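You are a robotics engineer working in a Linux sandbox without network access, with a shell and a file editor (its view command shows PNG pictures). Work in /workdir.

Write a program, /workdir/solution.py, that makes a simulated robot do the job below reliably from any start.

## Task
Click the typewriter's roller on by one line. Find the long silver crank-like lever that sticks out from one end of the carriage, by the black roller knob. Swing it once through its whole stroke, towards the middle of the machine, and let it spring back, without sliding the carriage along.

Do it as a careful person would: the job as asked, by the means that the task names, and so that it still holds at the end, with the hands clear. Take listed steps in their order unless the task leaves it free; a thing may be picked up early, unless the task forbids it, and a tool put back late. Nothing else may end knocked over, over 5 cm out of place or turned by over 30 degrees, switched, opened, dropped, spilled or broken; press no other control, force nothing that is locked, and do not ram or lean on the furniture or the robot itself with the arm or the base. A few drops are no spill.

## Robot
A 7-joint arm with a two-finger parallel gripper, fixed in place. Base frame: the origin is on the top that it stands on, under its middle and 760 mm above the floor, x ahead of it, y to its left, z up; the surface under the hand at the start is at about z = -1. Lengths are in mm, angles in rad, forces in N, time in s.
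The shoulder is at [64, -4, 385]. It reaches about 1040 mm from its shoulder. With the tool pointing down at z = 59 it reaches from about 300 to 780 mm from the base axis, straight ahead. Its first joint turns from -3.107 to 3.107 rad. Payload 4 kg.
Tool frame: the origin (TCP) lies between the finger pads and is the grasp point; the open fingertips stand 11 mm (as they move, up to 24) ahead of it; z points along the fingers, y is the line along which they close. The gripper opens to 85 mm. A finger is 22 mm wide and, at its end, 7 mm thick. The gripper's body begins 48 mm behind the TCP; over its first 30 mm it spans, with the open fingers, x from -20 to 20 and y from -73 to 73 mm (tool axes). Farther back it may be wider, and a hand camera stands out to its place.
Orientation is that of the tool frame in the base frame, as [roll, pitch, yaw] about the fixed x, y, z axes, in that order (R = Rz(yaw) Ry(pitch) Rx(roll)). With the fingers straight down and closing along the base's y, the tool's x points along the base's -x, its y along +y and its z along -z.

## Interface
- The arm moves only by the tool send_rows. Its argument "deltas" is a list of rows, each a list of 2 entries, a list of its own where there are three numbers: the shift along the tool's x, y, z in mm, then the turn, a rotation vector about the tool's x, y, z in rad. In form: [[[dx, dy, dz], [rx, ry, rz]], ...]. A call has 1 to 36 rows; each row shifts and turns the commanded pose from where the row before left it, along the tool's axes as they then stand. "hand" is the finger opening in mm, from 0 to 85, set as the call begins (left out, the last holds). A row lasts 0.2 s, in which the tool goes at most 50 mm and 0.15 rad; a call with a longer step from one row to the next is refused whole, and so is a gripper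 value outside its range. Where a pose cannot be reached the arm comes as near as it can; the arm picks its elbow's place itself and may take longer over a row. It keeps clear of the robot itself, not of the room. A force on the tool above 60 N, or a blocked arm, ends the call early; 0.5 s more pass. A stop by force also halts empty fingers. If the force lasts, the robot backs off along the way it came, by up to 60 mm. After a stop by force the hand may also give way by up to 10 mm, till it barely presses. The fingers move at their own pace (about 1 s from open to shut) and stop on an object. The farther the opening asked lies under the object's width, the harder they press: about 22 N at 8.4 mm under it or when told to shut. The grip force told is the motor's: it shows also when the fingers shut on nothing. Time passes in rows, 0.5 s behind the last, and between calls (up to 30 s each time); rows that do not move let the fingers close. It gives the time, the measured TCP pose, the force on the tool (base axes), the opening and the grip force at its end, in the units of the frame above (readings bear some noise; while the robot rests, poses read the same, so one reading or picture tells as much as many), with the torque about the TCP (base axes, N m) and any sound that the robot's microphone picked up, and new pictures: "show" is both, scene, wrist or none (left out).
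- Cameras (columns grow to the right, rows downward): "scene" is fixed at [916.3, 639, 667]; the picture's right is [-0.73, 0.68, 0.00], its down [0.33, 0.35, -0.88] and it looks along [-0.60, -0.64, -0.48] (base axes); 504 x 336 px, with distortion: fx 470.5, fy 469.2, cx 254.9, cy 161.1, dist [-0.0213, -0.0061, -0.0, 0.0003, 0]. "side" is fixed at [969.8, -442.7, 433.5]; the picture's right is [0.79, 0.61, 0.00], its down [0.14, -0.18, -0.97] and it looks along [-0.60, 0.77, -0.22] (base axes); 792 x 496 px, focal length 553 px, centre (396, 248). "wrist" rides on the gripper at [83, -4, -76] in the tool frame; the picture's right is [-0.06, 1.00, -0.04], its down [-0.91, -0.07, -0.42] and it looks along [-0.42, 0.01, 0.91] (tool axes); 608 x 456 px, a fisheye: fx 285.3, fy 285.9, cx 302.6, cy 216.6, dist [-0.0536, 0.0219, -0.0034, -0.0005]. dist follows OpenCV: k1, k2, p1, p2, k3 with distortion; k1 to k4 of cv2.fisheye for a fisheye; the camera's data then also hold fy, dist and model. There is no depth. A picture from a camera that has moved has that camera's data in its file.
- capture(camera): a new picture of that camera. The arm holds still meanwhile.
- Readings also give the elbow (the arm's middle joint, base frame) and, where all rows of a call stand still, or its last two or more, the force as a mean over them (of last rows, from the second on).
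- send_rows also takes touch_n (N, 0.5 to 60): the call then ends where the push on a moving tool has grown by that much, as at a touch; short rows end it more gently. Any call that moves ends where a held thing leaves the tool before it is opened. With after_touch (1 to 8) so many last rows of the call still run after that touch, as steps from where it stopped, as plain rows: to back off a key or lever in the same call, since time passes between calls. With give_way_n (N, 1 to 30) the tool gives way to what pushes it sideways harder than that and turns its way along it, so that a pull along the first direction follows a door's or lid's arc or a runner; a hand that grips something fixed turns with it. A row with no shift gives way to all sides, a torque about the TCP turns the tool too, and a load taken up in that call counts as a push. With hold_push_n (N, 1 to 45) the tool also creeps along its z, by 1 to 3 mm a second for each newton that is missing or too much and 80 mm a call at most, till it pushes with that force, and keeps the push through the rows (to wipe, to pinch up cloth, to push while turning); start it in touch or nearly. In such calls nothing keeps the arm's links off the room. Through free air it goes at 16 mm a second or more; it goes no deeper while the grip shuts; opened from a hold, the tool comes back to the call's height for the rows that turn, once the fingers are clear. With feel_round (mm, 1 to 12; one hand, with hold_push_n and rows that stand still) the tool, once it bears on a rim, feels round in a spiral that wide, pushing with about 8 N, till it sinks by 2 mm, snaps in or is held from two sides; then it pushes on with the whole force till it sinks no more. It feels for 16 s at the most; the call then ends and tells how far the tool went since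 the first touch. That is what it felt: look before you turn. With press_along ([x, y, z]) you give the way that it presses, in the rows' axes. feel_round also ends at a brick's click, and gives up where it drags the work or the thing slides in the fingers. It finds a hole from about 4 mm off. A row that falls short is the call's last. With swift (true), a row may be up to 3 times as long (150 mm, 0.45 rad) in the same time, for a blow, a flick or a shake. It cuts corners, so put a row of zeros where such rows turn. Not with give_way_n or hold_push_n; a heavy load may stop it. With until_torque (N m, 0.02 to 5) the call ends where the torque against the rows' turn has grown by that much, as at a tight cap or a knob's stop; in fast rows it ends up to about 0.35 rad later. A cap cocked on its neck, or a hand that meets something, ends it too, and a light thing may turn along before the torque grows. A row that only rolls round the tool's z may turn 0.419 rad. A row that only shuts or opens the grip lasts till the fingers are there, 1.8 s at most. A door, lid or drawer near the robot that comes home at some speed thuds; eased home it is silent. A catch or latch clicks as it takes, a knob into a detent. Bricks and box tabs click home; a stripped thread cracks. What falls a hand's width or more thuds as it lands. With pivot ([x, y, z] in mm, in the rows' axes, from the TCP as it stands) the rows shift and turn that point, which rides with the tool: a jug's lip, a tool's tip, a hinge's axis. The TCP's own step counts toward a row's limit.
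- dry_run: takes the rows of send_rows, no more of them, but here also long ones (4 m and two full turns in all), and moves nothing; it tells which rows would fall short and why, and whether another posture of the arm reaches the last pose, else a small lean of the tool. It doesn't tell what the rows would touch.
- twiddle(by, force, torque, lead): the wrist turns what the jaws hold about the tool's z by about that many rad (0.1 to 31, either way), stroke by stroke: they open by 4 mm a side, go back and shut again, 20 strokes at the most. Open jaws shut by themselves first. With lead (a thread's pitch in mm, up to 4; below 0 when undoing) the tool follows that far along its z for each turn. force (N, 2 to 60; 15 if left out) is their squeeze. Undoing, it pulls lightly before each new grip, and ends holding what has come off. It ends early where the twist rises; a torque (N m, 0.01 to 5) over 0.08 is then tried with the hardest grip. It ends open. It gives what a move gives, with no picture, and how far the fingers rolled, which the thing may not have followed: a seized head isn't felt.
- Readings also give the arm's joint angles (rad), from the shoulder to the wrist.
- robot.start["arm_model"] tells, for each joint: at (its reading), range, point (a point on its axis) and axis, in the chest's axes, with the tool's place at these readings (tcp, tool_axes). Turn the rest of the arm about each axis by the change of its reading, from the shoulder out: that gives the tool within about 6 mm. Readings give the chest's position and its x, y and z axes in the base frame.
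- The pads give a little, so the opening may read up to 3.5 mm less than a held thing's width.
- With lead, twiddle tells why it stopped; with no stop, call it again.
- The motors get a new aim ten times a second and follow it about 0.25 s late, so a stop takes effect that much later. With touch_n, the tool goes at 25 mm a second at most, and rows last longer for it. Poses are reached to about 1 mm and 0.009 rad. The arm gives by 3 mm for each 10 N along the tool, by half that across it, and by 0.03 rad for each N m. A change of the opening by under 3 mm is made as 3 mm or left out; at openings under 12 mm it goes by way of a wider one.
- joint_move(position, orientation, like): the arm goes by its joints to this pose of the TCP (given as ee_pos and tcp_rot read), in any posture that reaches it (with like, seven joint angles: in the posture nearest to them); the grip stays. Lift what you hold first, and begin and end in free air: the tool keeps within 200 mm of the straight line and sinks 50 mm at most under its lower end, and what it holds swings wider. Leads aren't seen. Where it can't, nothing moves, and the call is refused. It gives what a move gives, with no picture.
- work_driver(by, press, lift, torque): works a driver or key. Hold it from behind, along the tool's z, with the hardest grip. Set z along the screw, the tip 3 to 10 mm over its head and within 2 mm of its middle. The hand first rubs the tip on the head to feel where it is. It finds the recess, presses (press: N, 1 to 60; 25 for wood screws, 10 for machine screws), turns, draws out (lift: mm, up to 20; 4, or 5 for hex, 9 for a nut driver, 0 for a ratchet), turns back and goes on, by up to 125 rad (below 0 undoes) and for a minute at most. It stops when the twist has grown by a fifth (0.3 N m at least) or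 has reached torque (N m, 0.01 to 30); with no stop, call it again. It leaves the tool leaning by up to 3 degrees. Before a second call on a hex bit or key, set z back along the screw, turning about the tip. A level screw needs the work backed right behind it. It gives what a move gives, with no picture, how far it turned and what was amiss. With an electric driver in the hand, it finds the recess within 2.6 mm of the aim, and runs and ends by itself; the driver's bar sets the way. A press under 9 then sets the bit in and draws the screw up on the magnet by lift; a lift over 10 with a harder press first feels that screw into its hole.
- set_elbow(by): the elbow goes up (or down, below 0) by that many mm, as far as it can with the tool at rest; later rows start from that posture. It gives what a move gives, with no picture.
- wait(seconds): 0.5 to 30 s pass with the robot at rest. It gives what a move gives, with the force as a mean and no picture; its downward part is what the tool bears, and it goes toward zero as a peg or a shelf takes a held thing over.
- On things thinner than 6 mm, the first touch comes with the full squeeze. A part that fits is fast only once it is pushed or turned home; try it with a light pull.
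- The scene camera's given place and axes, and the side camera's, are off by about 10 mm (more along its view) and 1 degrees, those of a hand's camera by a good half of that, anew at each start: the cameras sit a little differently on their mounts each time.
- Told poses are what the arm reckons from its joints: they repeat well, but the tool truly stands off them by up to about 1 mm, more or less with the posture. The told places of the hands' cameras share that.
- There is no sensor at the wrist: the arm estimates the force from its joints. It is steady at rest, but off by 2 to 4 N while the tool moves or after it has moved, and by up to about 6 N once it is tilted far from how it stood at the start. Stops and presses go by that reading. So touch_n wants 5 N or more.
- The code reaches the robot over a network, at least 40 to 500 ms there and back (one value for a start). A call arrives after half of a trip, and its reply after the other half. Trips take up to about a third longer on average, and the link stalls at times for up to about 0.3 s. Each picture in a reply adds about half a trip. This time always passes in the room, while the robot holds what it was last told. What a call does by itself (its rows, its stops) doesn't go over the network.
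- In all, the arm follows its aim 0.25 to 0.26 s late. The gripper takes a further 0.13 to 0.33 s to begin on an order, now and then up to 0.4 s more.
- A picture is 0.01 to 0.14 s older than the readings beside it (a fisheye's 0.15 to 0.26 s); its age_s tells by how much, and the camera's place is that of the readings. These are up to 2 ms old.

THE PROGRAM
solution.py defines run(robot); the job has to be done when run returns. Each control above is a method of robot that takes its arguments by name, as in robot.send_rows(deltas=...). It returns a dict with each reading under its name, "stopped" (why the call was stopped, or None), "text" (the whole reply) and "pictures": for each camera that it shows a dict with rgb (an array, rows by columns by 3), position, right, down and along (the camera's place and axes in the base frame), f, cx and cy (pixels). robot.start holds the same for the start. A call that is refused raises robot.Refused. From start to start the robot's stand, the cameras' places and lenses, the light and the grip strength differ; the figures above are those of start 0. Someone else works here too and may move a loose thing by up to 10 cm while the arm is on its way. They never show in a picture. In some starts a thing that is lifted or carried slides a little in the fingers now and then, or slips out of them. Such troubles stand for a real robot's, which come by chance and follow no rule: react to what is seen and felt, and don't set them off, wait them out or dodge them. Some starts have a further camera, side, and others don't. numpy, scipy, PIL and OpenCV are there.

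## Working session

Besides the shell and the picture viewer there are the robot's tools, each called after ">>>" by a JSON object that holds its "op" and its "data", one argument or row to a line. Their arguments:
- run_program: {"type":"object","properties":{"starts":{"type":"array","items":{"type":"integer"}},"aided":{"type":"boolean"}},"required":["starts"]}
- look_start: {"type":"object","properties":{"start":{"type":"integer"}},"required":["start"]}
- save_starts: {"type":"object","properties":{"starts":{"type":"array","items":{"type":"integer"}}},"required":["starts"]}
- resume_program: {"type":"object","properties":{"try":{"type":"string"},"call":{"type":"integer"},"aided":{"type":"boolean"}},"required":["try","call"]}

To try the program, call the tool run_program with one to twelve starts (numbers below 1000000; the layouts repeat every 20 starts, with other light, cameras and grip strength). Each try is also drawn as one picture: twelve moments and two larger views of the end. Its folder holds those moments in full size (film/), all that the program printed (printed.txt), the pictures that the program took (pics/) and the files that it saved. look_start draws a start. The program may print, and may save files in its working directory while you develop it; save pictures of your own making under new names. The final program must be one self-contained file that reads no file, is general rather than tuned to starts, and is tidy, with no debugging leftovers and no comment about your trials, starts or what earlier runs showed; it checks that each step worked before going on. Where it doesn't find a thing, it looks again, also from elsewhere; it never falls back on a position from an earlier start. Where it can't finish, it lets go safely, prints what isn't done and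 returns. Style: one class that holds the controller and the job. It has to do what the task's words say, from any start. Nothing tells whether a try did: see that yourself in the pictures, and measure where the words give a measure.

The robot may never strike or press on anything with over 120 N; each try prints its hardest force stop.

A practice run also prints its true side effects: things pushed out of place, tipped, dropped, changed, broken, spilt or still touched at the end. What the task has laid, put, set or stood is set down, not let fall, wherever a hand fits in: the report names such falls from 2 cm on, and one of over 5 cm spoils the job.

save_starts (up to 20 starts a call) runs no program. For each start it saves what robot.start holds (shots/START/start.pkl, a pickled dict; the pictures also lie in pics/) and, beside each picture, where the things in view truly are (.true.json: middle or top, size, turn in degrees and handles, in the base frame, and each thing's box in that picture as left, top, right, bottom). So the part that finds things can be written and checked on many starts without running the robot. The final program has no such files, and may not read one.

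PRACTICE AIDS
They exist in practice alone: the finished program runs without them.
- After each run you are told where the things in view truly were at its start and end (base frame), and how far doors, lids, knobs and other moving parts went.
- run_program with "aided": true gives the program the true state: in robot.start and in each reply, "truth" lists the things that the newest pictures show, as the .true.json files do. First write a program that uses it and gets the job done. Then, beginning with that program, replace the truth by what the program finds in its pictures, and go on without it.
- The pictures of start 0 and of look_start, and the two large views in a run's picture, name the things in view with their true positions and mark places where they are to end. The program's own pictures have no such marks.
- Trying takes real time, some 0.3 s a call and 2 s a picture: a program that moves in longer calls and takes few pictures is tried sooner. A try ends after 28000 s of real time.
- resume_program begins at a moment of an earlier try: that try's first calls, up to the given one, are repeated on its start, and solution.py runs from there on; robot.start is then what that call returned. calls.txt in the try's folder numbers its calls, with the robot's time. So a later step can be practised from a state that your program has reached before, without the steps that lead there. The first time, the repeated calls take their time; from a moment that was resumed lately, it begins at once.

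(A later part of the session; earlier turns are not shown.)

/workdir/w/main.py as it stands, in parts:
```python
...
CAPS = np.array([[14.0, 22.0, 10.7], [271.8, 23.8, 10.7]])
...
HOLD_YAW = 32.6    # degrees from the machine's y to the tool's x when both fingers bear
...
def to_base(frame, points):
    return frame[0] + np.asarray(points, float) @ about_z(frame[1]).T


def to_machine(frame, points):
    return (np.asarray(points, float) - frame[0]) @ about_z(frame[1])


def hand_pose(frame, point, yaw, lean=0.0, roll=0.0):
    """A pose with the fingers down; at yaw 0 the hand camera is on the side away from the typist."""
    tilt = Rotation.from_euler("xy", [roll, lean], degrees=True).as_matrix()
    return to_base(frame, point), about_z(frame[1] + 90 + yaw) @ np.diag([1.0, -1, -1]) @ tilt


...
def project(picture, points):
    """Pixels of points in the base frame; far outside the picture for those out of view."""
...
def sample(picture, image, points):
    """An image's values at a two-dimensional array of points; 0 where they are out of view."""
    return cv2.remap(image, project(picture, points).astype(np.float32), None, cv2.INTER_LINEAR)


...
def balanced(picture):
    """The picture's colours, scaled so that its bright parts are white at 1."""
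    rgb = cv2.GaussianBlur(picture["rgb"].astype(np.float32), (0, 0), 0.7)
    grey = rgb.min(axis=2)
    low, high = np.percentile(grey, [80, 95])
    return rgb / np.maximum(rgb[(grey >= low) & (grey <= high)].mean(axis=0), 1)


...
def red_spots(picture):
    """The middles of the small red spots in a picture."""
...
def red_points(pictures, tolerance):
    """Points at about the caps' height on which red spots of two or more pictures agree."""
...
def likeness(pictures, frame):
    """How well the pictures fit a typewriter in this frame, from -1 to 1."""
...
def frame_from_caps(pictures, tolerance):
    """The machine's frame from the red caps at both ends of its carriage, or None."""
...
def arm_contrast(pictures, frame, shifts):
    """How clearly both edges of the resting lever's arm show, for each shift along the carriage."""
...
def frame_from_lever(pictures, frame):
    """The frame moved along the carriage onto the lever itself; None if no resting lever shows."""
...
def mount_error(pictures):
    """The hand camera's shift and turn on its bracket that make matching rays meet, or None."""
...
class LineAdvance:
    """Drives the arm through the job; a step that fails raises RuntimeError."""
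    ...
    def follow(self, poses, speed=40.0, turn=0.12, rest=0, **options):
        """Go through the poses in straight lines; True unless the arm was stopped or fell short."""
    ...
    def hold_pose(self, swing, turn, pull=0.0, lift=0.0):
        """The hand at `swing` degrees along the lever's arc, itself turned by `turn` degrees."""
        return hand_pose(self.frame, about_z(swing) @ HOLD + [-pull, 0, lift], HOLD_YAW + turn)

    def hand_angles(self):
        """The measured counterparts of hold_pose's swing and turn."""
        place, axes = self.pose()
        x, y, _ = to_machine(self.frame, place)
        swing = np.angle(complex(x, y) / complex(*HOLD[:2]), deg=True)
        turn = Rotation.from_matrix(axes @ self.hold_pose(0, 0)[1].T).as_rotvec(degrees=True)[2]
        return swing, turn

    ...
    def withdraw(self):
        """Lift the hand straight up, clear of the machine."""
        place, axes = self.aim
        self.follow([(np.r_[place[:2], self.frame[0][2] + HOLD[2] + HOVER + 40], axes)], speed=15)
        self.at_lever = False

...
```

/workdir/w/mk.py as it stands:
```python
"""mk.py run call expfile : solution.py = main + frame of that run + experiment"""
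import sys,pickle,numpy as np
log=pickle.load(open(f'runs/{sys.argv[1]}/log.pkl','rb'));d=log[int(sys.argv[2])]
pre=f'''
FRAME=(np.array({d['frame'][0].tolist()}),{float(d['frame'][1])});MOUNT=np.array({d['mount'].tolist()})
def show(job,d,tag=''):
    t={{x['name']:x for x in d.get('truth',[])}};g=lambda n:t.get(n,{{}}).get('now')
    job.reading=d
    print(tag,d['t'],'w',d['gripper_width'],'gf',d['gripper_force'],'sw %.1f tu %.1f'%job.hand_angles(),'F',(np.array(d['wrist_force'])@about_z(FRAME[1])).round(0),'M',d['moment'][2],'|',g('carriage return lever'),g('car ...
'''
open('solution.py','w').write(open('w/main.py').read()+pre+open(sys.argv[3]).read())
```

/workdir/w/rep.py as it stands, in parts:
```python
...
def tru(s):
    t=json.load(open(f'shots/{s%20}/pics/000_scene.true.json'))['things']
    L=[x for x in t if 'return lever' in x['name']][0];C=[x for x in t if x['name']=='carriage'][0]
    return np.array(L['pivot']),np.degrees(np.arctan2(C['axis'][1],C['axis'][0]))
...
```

```bash
cd /workdir && python3 w/rep.py runs/011_start4 | tail -9 | cut -c1-190
cat > w/x3.py <<'E'
HOLD=np.array([-27.2,-50.1,19.0]);HOLD_YAW=-19.7
def run(robot):
    job=LineAdvance(robot);job.frame=FRAME
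    job.aim=hand_pose(FRAME,[-33.0,-58.6,16+85],32.6-15)
    job.follow([job.hold_pose(-1,0,lift=85)]);job.follow([job.hold_pose(-1,0,lift=40)],speed=15)
    job.follow([job.hold_pose(-1,0)],speed=5,touch_n=7,show='wrist');show(job,job.reading,'down')
    job.follow([job.aim],hand=0);show(job,job.reading,'shut')
    aim,turn,swings=-1,0,[job.hand_angles()[0]]
    while turn<85:
        turn+=2.5;aim+=1.6*(swings[-1]-aim)
        job.follow([job.hold_pose(aim,turn)],turn=0.03);swings.append(job.hand_angles()[0]);show(job,job.reading,'aim %.1f'%aim)
        if swings[-1]>22 and swings[-1]-swings[-4]<0.5: break
    robot.capture(camera='wrist')
    rest=swings[-1]-31.5
    while aim>rest:
        turn-=1.6*(job.hand_angles()[0]-aim);aim-=2.5
        job.follow([job.hold_pose(aim,turn)],turn=0.06);show(job,job.reading,'back %.1f'%aim)
    job.follow([job.aim],hand=48);show(job,job.reading,'open')
    job.withdraw();show(job,job.reading,'up')
E
python3 w/mk.py 010_start0 13 w/x3.py
```

```text
26 swing 45.1 [ -3.  -66.9  14.9] sw 26.8 tu 25.5 F [ 1. -2. -2.] [-0.1 -0.1 -0.4] 49.2 3.2 | 27.8 [-1.  1.  0.] -59.0   
27 swing 46.2 [ -1.8 -67.   14.9] sw 27.9 tu 26.7 F [ 2. -1. -0.] [-0.1 -0.  -0.3] 49.2 4.1 | 28.8 [-1.  1.  0.] -59.0   ['heard: thud']
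28 swing 47.4 [ -0.7 -67.   15. ] sw 28.8 tu 27.6 F [ 2. -1. -1.] [-0.1  0.1 -0.3] 49.2 3.7 | 29.8 [-1.  1.  0.] -59.0   
29 swing 49.1 [ -0.9 -65.5  15.4] sw 28.6 tu 26.4 F [ 1.  1. -1.] [-0.2  0.2 -1.7] 46.4 36.0 | 30.0 [-1.  1.  0.] -59.0   
30 let_back 50.6 [ -1.5 -62.6  17.2] sw 28.0 tu 22.5 F [4. 1. 4.] [ 0.1 -0.1 -0.6] 41.6 16.5 | 30.0 [-1.  1.  0.] -59.0  stopped in row 2: the held thing left the tool; the commanded pose is
31 withdraw 51.4 [ -5.7 -65.1  31.3] sw 24.4 tu 23.9 F [-2. -2.  0.] [-0.  0. -0.] 49.2 1.7 | 24.2 [-1.  1.  0.] -59.0  stopped in row 2: the held thing left the tool; the commanded pose is 
32 find_lever 54.2 [148.8 -97.7 179.9] sw 86.1 tu -33.0 F [-1.  0. -1.] [-0.  -0.2 -0.1] 48.8 0.0 | -0.0 [-1.  1.  0.] -59.0   
33 find_lever 55.7 [ 53.  -78.3 149.9] sw 63.5 tu -21.8 F [-0.  1.  0.] [-0.1  0.2 -0.1] 48.8 0.0 | -0.0 [-1.  1.  0.] -59.0   
34 find_lever 57.3 [-36.8 -68.9 149.7] sw 1.2 tu -16.4 F [ 1.  2. -0.] [-0.3  0.4  0.1] 48.8 0.1 | -0.0 [-1.  1.  0.] -59.0   
```

>>> {"op": "resume_program", "data": {
  "try": "010_start0",
  "call": 10,
  "aided": true
}}

```text
start 0: the program ran to its end; ended at 86 s after 49 calls; force stops 0; side effects: none; picture: runs/016_start0/film.png
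truly, at the start (base frame, mm): carriage return lever middle [667.0, 69.0, 142.0], turned to -0.0 degrees (shut 0.0, open 30.0); carriage middle [592.0, -95.0, 103.0], slid to -59.0 (shut -102.0, open 101.0)
truly, at the end (base frame, mm): carriage return lever middle [666.0, 77.0, 142.0], turned to -0.0 degrees (shut 0.0, open 30.0); carriage middle [596.0, -90.0, 102.0], slid to -59.0 (shut -102.0, open 101.0); line start margin stop middle [694.0, -6.0, 144.0], slid to 0.0 (shut 0.0, open 51.0); carriage release lever middle [690.0, 8.0, 131.0], turned to -0.0 degrees (shut 0.0, open 16.0); paper guide middle [666.0, -22.0, 129.0], slid to 12.0 (shut 0.0, open 30.0); thin ribbon spool middle [563.0, -15.0, 112.0], turned to 0.0 degrees (shut 0.0, open 360.0); paper bail middle [573.0, -74.0, 131.0], turned to -0.0 degrees (shut 0.0, open 70.0); platen knob middle [577.0, -72.0, 110.0], turned to 15.0 degrees (shut 0.0, open 360.0); thin spool ribbon middle [552.0, -62.0, 106.0], turned to -0.0 degrees (shut 0.0, open 10.0); ribbon cover lid middle [512.0, -92.0, 175.0], turned to 88.5 degrees (shut 0.0, open 89.0); backspace key middle [508.0, 54.0, 63.0], slid to -0.0 (shut 0.0, open 13.0); two key middle [493.0, 39.0, 63.0], slid to -0.0 (shut 0.0, open 13.0); ribbon carrier middle [521.0, -101.0, 102.0], slid to -0.0 (shut 0.0, open 12.0); letter q key middle [487.0, 56.0, 54.0], slid to -0.0 (shut 0.0, open 13.0); three key middle [481.0, 25.0, 63.0], slid to -0.0 (shut 0.0, open 13.0); shift lock key middle [487.0, 75.0, 47.0], slid to -0.0 (shut 0.0, open 13.0)
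truly, parts that move: carriage return lever turns from 0 (shut) to 30 (open) degrees: -0 at the start, -0 to 30 on the way, -0 at the end; carriage slides from -102 (shut) to 101 (open) mm: -59 at the start, -59 to -59 on the way, -59 at the end; ribbon cover lid turns from 0 (shut) to 89 (open) degrees: 88.2 at the start, 88.2 to 88.5 on the way, 88.5 at the end; paper bail turns from 0 (shut) to 70 (open) degrees: -0 at the start, -0 to -0 on the way, -0 at the end; thin ribbon spool turns from 0 (shut) to 360 (open) degrees: -0 at the start, -0 to -0 on the way, 0 at the end; thin spool ribbon turns from 0 (shut) to 10 (open) degrees: -0 at the start, -0 to -0 on the way, -0 at the end; platen knob turns from 0 (shut) to 360 (open) degrees: 0 at the start, 0 to 15 on the way, 15 at the end; ribbon carrier slides from 0 (shut) to 12 (open) mm: -0 at the start, -0 to -0 on the way, -0 at the end
3 tu 38.4 F [ 5. -0.  1.] M -1.13 | 14.9 -59.0 13.5  
aim 13.8 57.4 w 16.7 gf 21.8 sw 14.9 tu 40.5 F [7. 1. 0.] M -1.11 | 16.6 -59.0 14.3  
aim 15.6 58.4 w 17.3 gf 21.9 sw 16.4 tu 43.0 F [5. 2. 2.] M -1.09 | 18.2 -59.0 15.0  
aim 17.0 59.4 w 17.6 gf 21.9 sw 17.6 tu 45.8 F [5. 0. 1.] M -1.22 | 19.8 -59.0 15.0  
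aim 18.1 60.4 w 18.0 gf 22.3 sw 18.9 tu 47.9 F [4. 1. 2.] M -1.26 | 21.2 -59.0 15.0  
aim 19.4 61.4 w 18.7 gf 20.9 sw 20.2 tu 50.5 F [5. 1. 2.] M -1.29 | 22.6 -59.0 15.0  
aim 20.6 62.4 w 19.3 gf 21.8 sw 21.4 tu 52.7 F [5. 1. 2.] M -1.37 | 23.9 -59.0 15.0  
aim 21.8 63.5 w 19.6 gf 21.8 sw 22.6 tu 55.3 F [4. 1. 2.] M -1.31 | 25.4 -59.0 15.0  
aim 23.1 64.5 w 20.3 gf 21.9 sw 24.0 tu 57.7 F [4. 1. 2.] M -1.39 | 27.0 -59.0 15.0  
aim 24.5 65.5 w 20.9 gf 21.8 sw 25.3 tu 60.1 F [4. 1. 3.] M -1.42 | 28.6 -59.0 15.0  ['heard: thud']
aim 25.8 66.5 w 21.2 gf 21.7 sw 26.3 tu 62.4 F [2. 2. 2.] M -1.46 | 30.0 -59.0 15.0  
aim 26.6 67.5 w 22.3 gf 21.5 sw 26.2 tu 64.7 F [1. 3. 2.] M -1.66 | 30.0 -59.0 15.0  
aim 25.9 68.5 w 23.9 gf 21.6 sw 25.9 tu 67.1 F [2. 3. 1.] M -1.97 | 30.0 -59.0 15.0  
aim 25.9 69.5 w 25.2 gf 22.0 sw 25.8 tu 68.9 F [1. 3. 2.] M -2.16 | 30.0 -59.0 15.0  
back 23.4 70.5 w 25.2 gf 21.7 sw 25.9 tu 69.3 F [6. 0. 3.] M -2.18 | 30.0 -59.0 15.0  
back 20.9 71.5 w 25.2 gf 21.6 sw 22.9 tu 66.4 F [6. 2. 1.] M -1.47 | 27.1 -59.0 15.0  
back 18.4 72.3 w 25.2 gf 21.4 sw 20.4 tu 63.5 F [ 5. -1.  0.] M -1.37 | 24.2 -59.0 15.0  
back 15.9 73.1 w 25.2 gf 21.4 sw 17.5 tu 60.5 F [ 5.  0. -0.] M -1.3 | 21.3 -59.0 15.0  
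back 13.4 73.9 w 25.2 gf 22.0 sw 14.8 tu 57.8 F [ 6. -0.  3.] M -1.26 | 18.5 -59.0 15.0  
back 10.9 74.7 w 25.2 gf 21.9 sw 12.7 tu 55.7 F [ 7. -2.  2.] M -1.22 | 16.4 -59.0 15.0  
back 8.4 75.5 w 25.2 gf 21.8 sw 10.6 tu 53.0 F [ 7. -2.  3.] M -1.22 | 13.7 -59.0 15.0  
back 5.9 76.5 w 25.2 gf 21.9 sw 7.5 tu 49.7 F [ 7. -3.  4.] M -1.18 | 10.4 -59.0 15.0  
back 3.4 77.3 w 25.2 gf 21.7 sw 5.4 tu 47.5 F [ 7. -2.  2.] M -0.95 | 8.2 -59.0 15.0  
back 0.9 78.2 w 25.2 gf 21.3 sw 2.7 tu 44.3 F [ 7. -2.  4.] M -0.98 | 5.2 -59.0 15.0  
back -1.6 79.0 w 25.2 gf 21.7 sw 0.2 tu 41.6 F [ 7. -2.  4.] M -0.8 | 2.5 -59.0 15.0  
back -4.1 79.8 w 24.8 gf 21.8 sw -1.9 tu 38.8 F [ 8. -2.  4.] M -0.76 | 0.2 -59.0 15.0  
back -6.6 80.8 w 22.3 gf 22.0 sw -2.4 tu 35.3 F [11. -4.  5.] M -0.75 | -0.0 -59.0 15.0  
open 83.0 w 48.1 gf 0.0 sw -1.4 tu 34.6 F [3. 2. 1.] M -0.21 | -0.0 -59.0 15.0  
up 85.5 w 48.1 gf 0.0 sw -7.6 tu 35.7 F [ 3.  0. -0.] M -0.15 | -0.0 -59.0 15.0
```

```bash
cd /workdir && cat > w/t5.py <<'E'
import sys,glob,time; sys.path.insert(0,'w')
from rep import *
from multiprocessing import Pool
def slide(before,after,dz,box=(30,350,-250,-130)):
    x, y = np.meshgrid(np.arange(box[0]*1., box[1]), np.arange(box[2]*1., box[3]))
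    keyboard = np.dstack([x, y, dz-65 + 0.5 * (y + 154)])
    images = [sample(picture, balanced(picture).mean(axis=2), to_base(frame, keyboard)) for picture, frame in (before, after)]
    window = cv2.createHanningWindow(x.shape[::-1], cv2.CV_32F)
    keep=np.vstack(images).copy()
    return -cv2.phaseCorrelate(*images, window)[0][0],keep
def one(r):
    cv2.setNumThreads(1)
    log=pickle.load(open(r+'/log.pkl','rb'));F=tru(int(re.search(r'start(\d+)',r)[1]));m=log[-1]['mount']
    P=lambda i,m=m:{**log[i]['pictures']['wrist'],'mount':m}
    err=lambda f:None if f is None else (to_machine(F,f[0]).round(1).tolist(),round(float((f[1]-F[1]+180)%360-180),1))
    m0=mount_error([P(i,np.zeros(6)) for i in range(2,7)])
    f0=None if m0 is None else frame_from_caps([P(i,m0) for i in range(2,7)],2.5)
    hi=[P(2,np.zeros(6)),P(3,np.zeros(6))];fh=frame_from_caps(hi,6)
    a=[P(i) for i in (7,8,9)];fa=frame_from_caps(a,2.5);c=arm_contrast(a,fa,np.arange(-60,10,.25))
    um=[]
    for i in (10,13):
        p=P(i);cap=to_base(fa,CAPS[0]);um.append(round(float(np.linalg.norm(red_spots(p)-project(p,cap),axis=1).min()*np.linalg.norm(cap-p['position'])/p['f']),1))
    s=f"{r[5:]} high {err(fh)} like {likeness(hi,fh):.2f} survey {err(f0)} caps {err(fa)} like {likeness(a,fa):.2f} lever {err(frame_from_lever(a,fa))} ratio {c.max()/np.median(c):.1f} unmoved {um}"
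    im=None
    if log[-1]['tag'].startswith('find_lever'):
        b=[P(i) for i in (-3,-2,-1)];fb=frame_from_caps(b,2.5)
        s+=' slide '+str([round(slide((a[0],fa),(b[0],fb),dz)[0],1) for dz in (-10,0,10)])+str(round(slide((a[0],fa),(b[0],fb),0,(60,330,-190,-100))[0],1))
        im=slide((a[0],fa),(b[0],fb),0)[1]
    return s,im
R=Pool(8).map(one,sorted(glob.glob('runs/01[01]*')))
for s,_ in R: print(s)
ims=[i for _,i in R if i is not None]
while len(ims)%5: ims.append(ims[0]*0)
cv2.imwrite('w/a.png',255*np.vstack([np.hstack(ims[i:i+5]) for i in range(0,len(ims),5)])**.6)
E
python3 w/t5.py
```

```text
010_start0 high ([-5.4, 2.9, -13.7], 0.0) like 0.66 survey ([0.6, 0.3, -0.0], 0.2) caps ([0.4, 0.6, -0.4], 0.4) like 0.46 lever ([0.4, 0.6, -0.4], 0.4) ratio 5.3 unmoved [0.5, 1.0] slide [-1.2, -1.5, -1.4]-1.3
010_start16 high ([-8.0, -2.9, -10.5], 0.9) like 0.63 survey ([0.1, -1.6, 0.3], 0.5) caps ([0.5, -0.9, -0.3], 0.5) like 0.46 lever ([1.0, -0.9, -0.3], 0.5) ratio 8.3 unmoved [0.4, 0.6] slide [0.3, -0.1, -0.5]-0.0
010_start3 high ([0.1, 1.8, 10.0], 0.2) like 0.66 survey ([0.3, 0.5, 0.1], 0.5) caps ([0.5, 0.5, -0.1], 0.6) like 0.56 lever ([0.7, 0.5, -0.1], 0.6) ratio 8.3 unmoved [0.2, 0.8] slide [-0.6, -0.5, -0.5]-0.6
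010_start9 high ([-1.3, -0.8, -2.8], -0.2) like 0.66 survey ([0.2, 1.1, -0.9], 0.0) caps ([0.2, 0.8, -0.9], 0.3) like 0.50 lever ([0.5, 0.8, -0.9], 0.3) ratio 6.3 unmoved [0.9, 0.7] slide [-0.3, -0.4, -0.5]-0.2
011_start1 high ([-3.9, 5.8, -3.8], 0.8) like 0.67 survey ([-1.0, 0.6, -0.4], 0.7) caps ([-0.8, 0.9, -0.6], 0.6) like 0.40 lever ([-0.1, 0.9, -0.6], 0.6) ratio 7.4 unmoved [0.3, 0.3] slide [-0.1, 0.1, -0.1]-0.3
011_start10 high ([-2.0, -5.5, -14.7], 0.0) like 0.66 survey ([-0.2, -0.3, 0.2], 0.4) caps ([-0.1, 0.6, -0.6], 0.8) like 0.48 lever ([-0.1, 0.6, -0.6], 0.8) ratio 7.3 unmoved [0.4, 0.6]
011_start11 high ([-5.1, -1.8, -4.0], 0.2) like 0.64 survey ([-0.4, -1.9, 3.7], 0.4) caps ([-0.2, -0.9, 2.5], 0.3) like 0.52 lever ([0.3, -0.9, 2.5], 0.3) ratio 8.9 unmoved [1.0, 1.8] slide [0.0, -0.1, -0.4]-0.1
011_start12 high ([-1.1, -4.0, -0.1], 0.4) like 0.66 survey ([-0.0, -0.6, -0.4], 0.5) caps ([-0.0, -0.6, -0.5], 0.4) like 0.50 lever ([0.2, -0.6, -0.5], 0.4) ratio 6.5 unmoved [0.7, 1.1]
011_start14 high ([-2.3, 4.1, 2.3], 0.5) like 0.68 survey ([0.3, -1.3, -0.6], 0.4) caps ([-0.1, -0.9, -1.7], 0.4) like 0.47 lever ([-0.3, -0.9, -1.7], 0.4) ratio 5.4 unmoved [0.6, 1.0] slide [0.4, 0.4, 0.3]0.4
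011_start15 high ([-1.4, 0.9, -2.0], 0.3) like 0.68 survey ([-0.5, -0.8, 0.8], 0.8) caps ([-0.3, -0.2, -0.0], 0.8) like 0.49 lever ([-0.3, -0.2, -0.0], 0.8) ratio 7.1 unmoved [0.7, 0.8] slide [-0.2, -0.1, -0.0]-0.4
011_start2 high ([-0.2, 1.6, -0.1], 0.4) like 0.66 survey ([1.1, -1.3, 1.1], 0.2) caps ([0.8, -0.9, 0.4], 0.4) like 0.48 lever ([1.8, -0.9, 0.4], 0.4) ratio 6.4 unmoved [1.5, 1.5] slide [-0.3, -0.2, -0.2]-0.1
011_start4 high ([-4.5, -9.8, -22.7], 0.8) like 0.63 survey ([-0.0, 0.3, -0.6], 0.3) caps ([0.2, 0.6, -0.3], 0.3) like 0.50 lever ([0.5, 0.6, -0.3], 0.3) ratio 6.2 unmoved [0.3, 0.9] slide [0.6, 0.3, 0.2]-0.0
011_start5 high ([-4.1, 3.9, -10.8], 0.4) like 0.67 survey ([0.3, -0.1, -0.9], 0.4) caps ([0.5, 0.5, -2.1], 0.4) like 0.48 lever ([1.2, 0.5, -2.1], 0.4) ratio 6.2 unmoved [0.2, 0.2] slide [0.4, 0.3, 0.1]0.4
011_start6 high ([-2.1, 4.4, 6.7], 0.6) like 0.66 survey ([-0.2, 0.1, -1.3], -0.4) caps ([0.2, -0.3, -0.6], 0.3) like 0.49 lever ([-0.1, -0.3, -0.6], 0.3) ratio 6.4 unmoved [0.8, 1.2] slide [0.1, 0.0, 0.1]0.0
011_start7 high ([-6.2, 3.7, -11.8], 0.4) like 0.72 survey ([1.2, 0.3, -0.4], 0.4) caps ([1.4, 1.0, -1.8], 0.3) like 0.50 lever ([1.6, 1.0, -1.8], 0.3) ratio 12.3 unmoved [0.3, 0.8] slide [0.0, -0.5, -0.5]-0.4
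011_start8 high ([-3.8, 3.7, -6.4], 0.1) like 0.68 survey ([0.9, -0.3, -0.7], 0.5) caps ([1.0, 0.0, -0.4], 0.4) like 0.50 lever ([0.8, 0.0, -0.4], 0.4) ratio 9.1 unmoved [0.7, 1.0] slide [-1.8, -2.0, -2.4]-2.1[ WARN:0@31.472] global loadsave.cpp:1063 imwrite_ Unsupported depth image for selected encoder is fallbacked to CV_8U.
```

View /workdir/w/a.png

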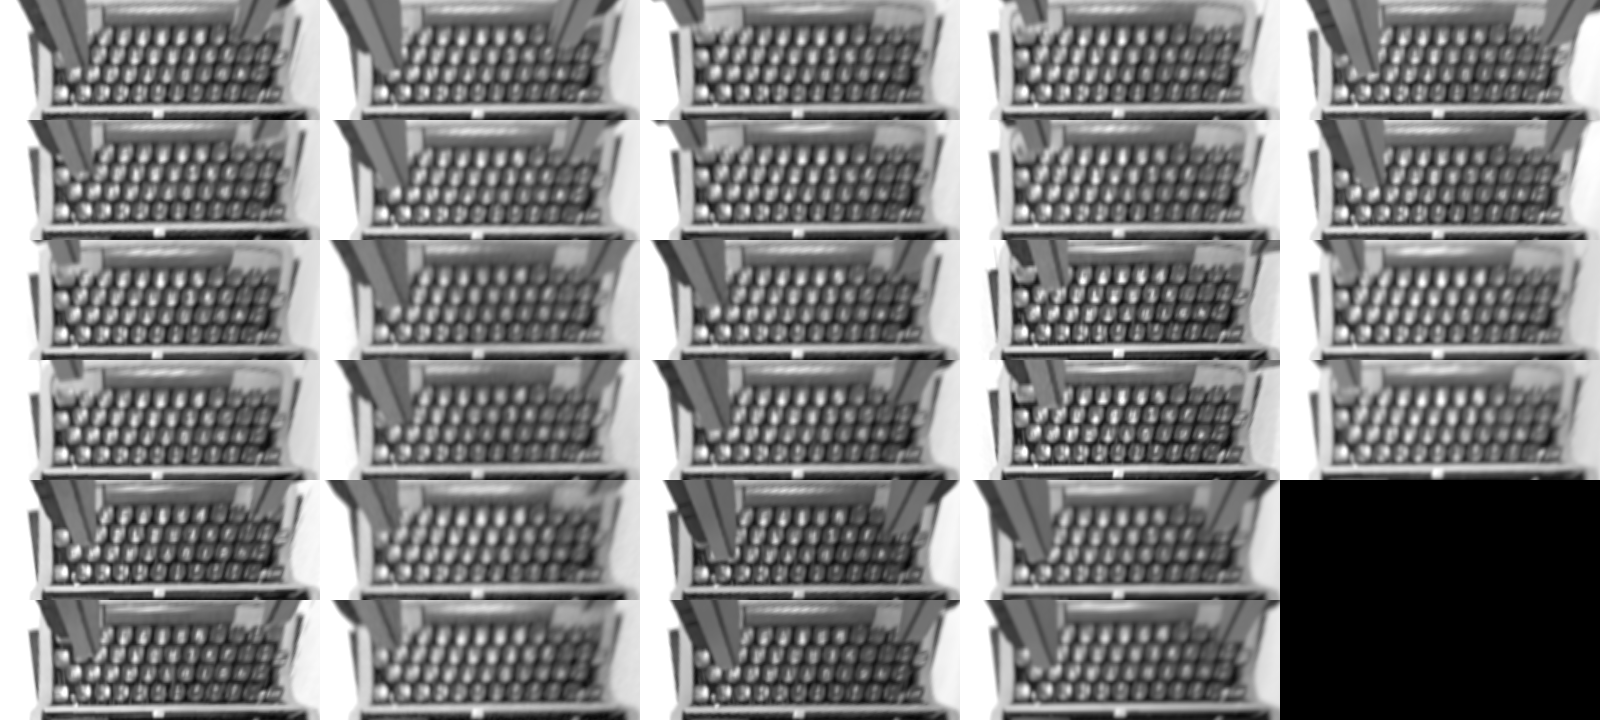

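```bash
cd /workdir && cat > w/t6.py <<'E'
import sys,glob,time; sys.path.insert(0,'w')
from rep import *
rows=[]
for r in ('runs/010_start0','runs/011_start8','runs/011_start11','runs/011_start7','runs/011_start4'):
    log=pickle.load(open(r+'/log.pkl','rb'));F=tru(int(re.search(r'start(\d+)',r)[1]));m=log[-1]['mount']
    P=lambda i,m=m:{**log[i]['pictures']['wrist'],'mount':m}
    row=[]
    for idx in ((7,8,9),(-3,-2,-1)):
        a=[P(i) for i in idx];pts=red_points(a,2.5);f=frame_from_caps(a,2.5)
        t={x['name']:x for x in log[idx[0]]['truth']}
        print(r,[to_machine(F,p).round(1).tolist() for p in pts],to_machine(F,f[0]).round(1),round(f[1]-F[1],2),to_machine(F,t['carriage return lever']['pivot']).round(1))
        for c in CAPS:
          for p in a:
            u=project(p,to_base(f,c));M=np.array([[5,0,75-5*u[0]],[0,5,75-5*u[1]]])
            im=cv2.warpAffine(p['rgb'],M,(150,150))[:,:,::-1].copy()
            for s in red_spots(p): cv2.circle(im,tuple((M@[*s,1]).astype(int).tolist()),2,(0,255,0),-1)
            row.append(im)
    rows.append(np.hstack(row))
cv2.imwrite('w/a.png',np.vstack(rows))
E
python3 w/t6.py
```

```text
runs/010_start0 [[272.9, 24.6, 9.0], [225.7, -40.4, -13.5], [14.3, 22.7, 10.3]] [ 0.4  0.6 -0.4] 0.42 [0. 0. 0.]
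runs/010_start0 [[273.3, 27.5, 4.6], [11.6, 23.4, 7.7], [226.9, -39.1, -17.3], [230.0, -39.7, -28.0], [216.7, -37.5, -7.1]] [-2.1  1.2 -3. ] 0.89 [-2.1  0.8  0. ]
runs/011_start8 [[272.1, 24.0, 10.6], [14.9, 22.1, 10.3]] [ 1.   0.  -0.4] 0.42 [0. 0. 0.]
runs/011_start8 [[274.5, 25.7, 7.9], [13.9, 23.9, 7.0]] [ 0.1  1.8 -3.7] 0.4 [0. 0. 0.]
runs/011_start11 [[223.9, -41.8, -9.5], [269.5, 22.3, 14.2], [13.7, 21.2, 13.2]] [-0.2 -0.9  2.5] 0.26 [0. 0. 0.]
runs/011_start11 [[265.8, 23.2, 16.4], [219.3, -40.3, -4.9], [11.7, 21.0, 12.7]] [-2.1 -1.1  2. ] 0.51 [-2.1  0.6  0. ]
runs/011_start7 [[15.3, 23.0, 8.9], [272.4, 24.3, 10.3]] [ 1.4  1.  -1.8] 0.28 [0. 0. 0.]
runs/011_start7 [[270.8, 25.5, 9.5], [12.7, 23.1, 8.8]] [-1.1  1.  -1.9] 0.52 [-1.4 -0.   0. ]
runs/011_start4 [[271.5, 24.3, 10.3], [14.1, 22.7, 10.4]] [ 0.2  0.6 -0.3] 0.35 [0. 0. 0.]
runs/011_start4 [[12.8, 23.2, 10.3], [271.0, 25.5, 9.1]] [-1.   1.  -0.4] 0.52 [-0.7  0.7  0. ]
```

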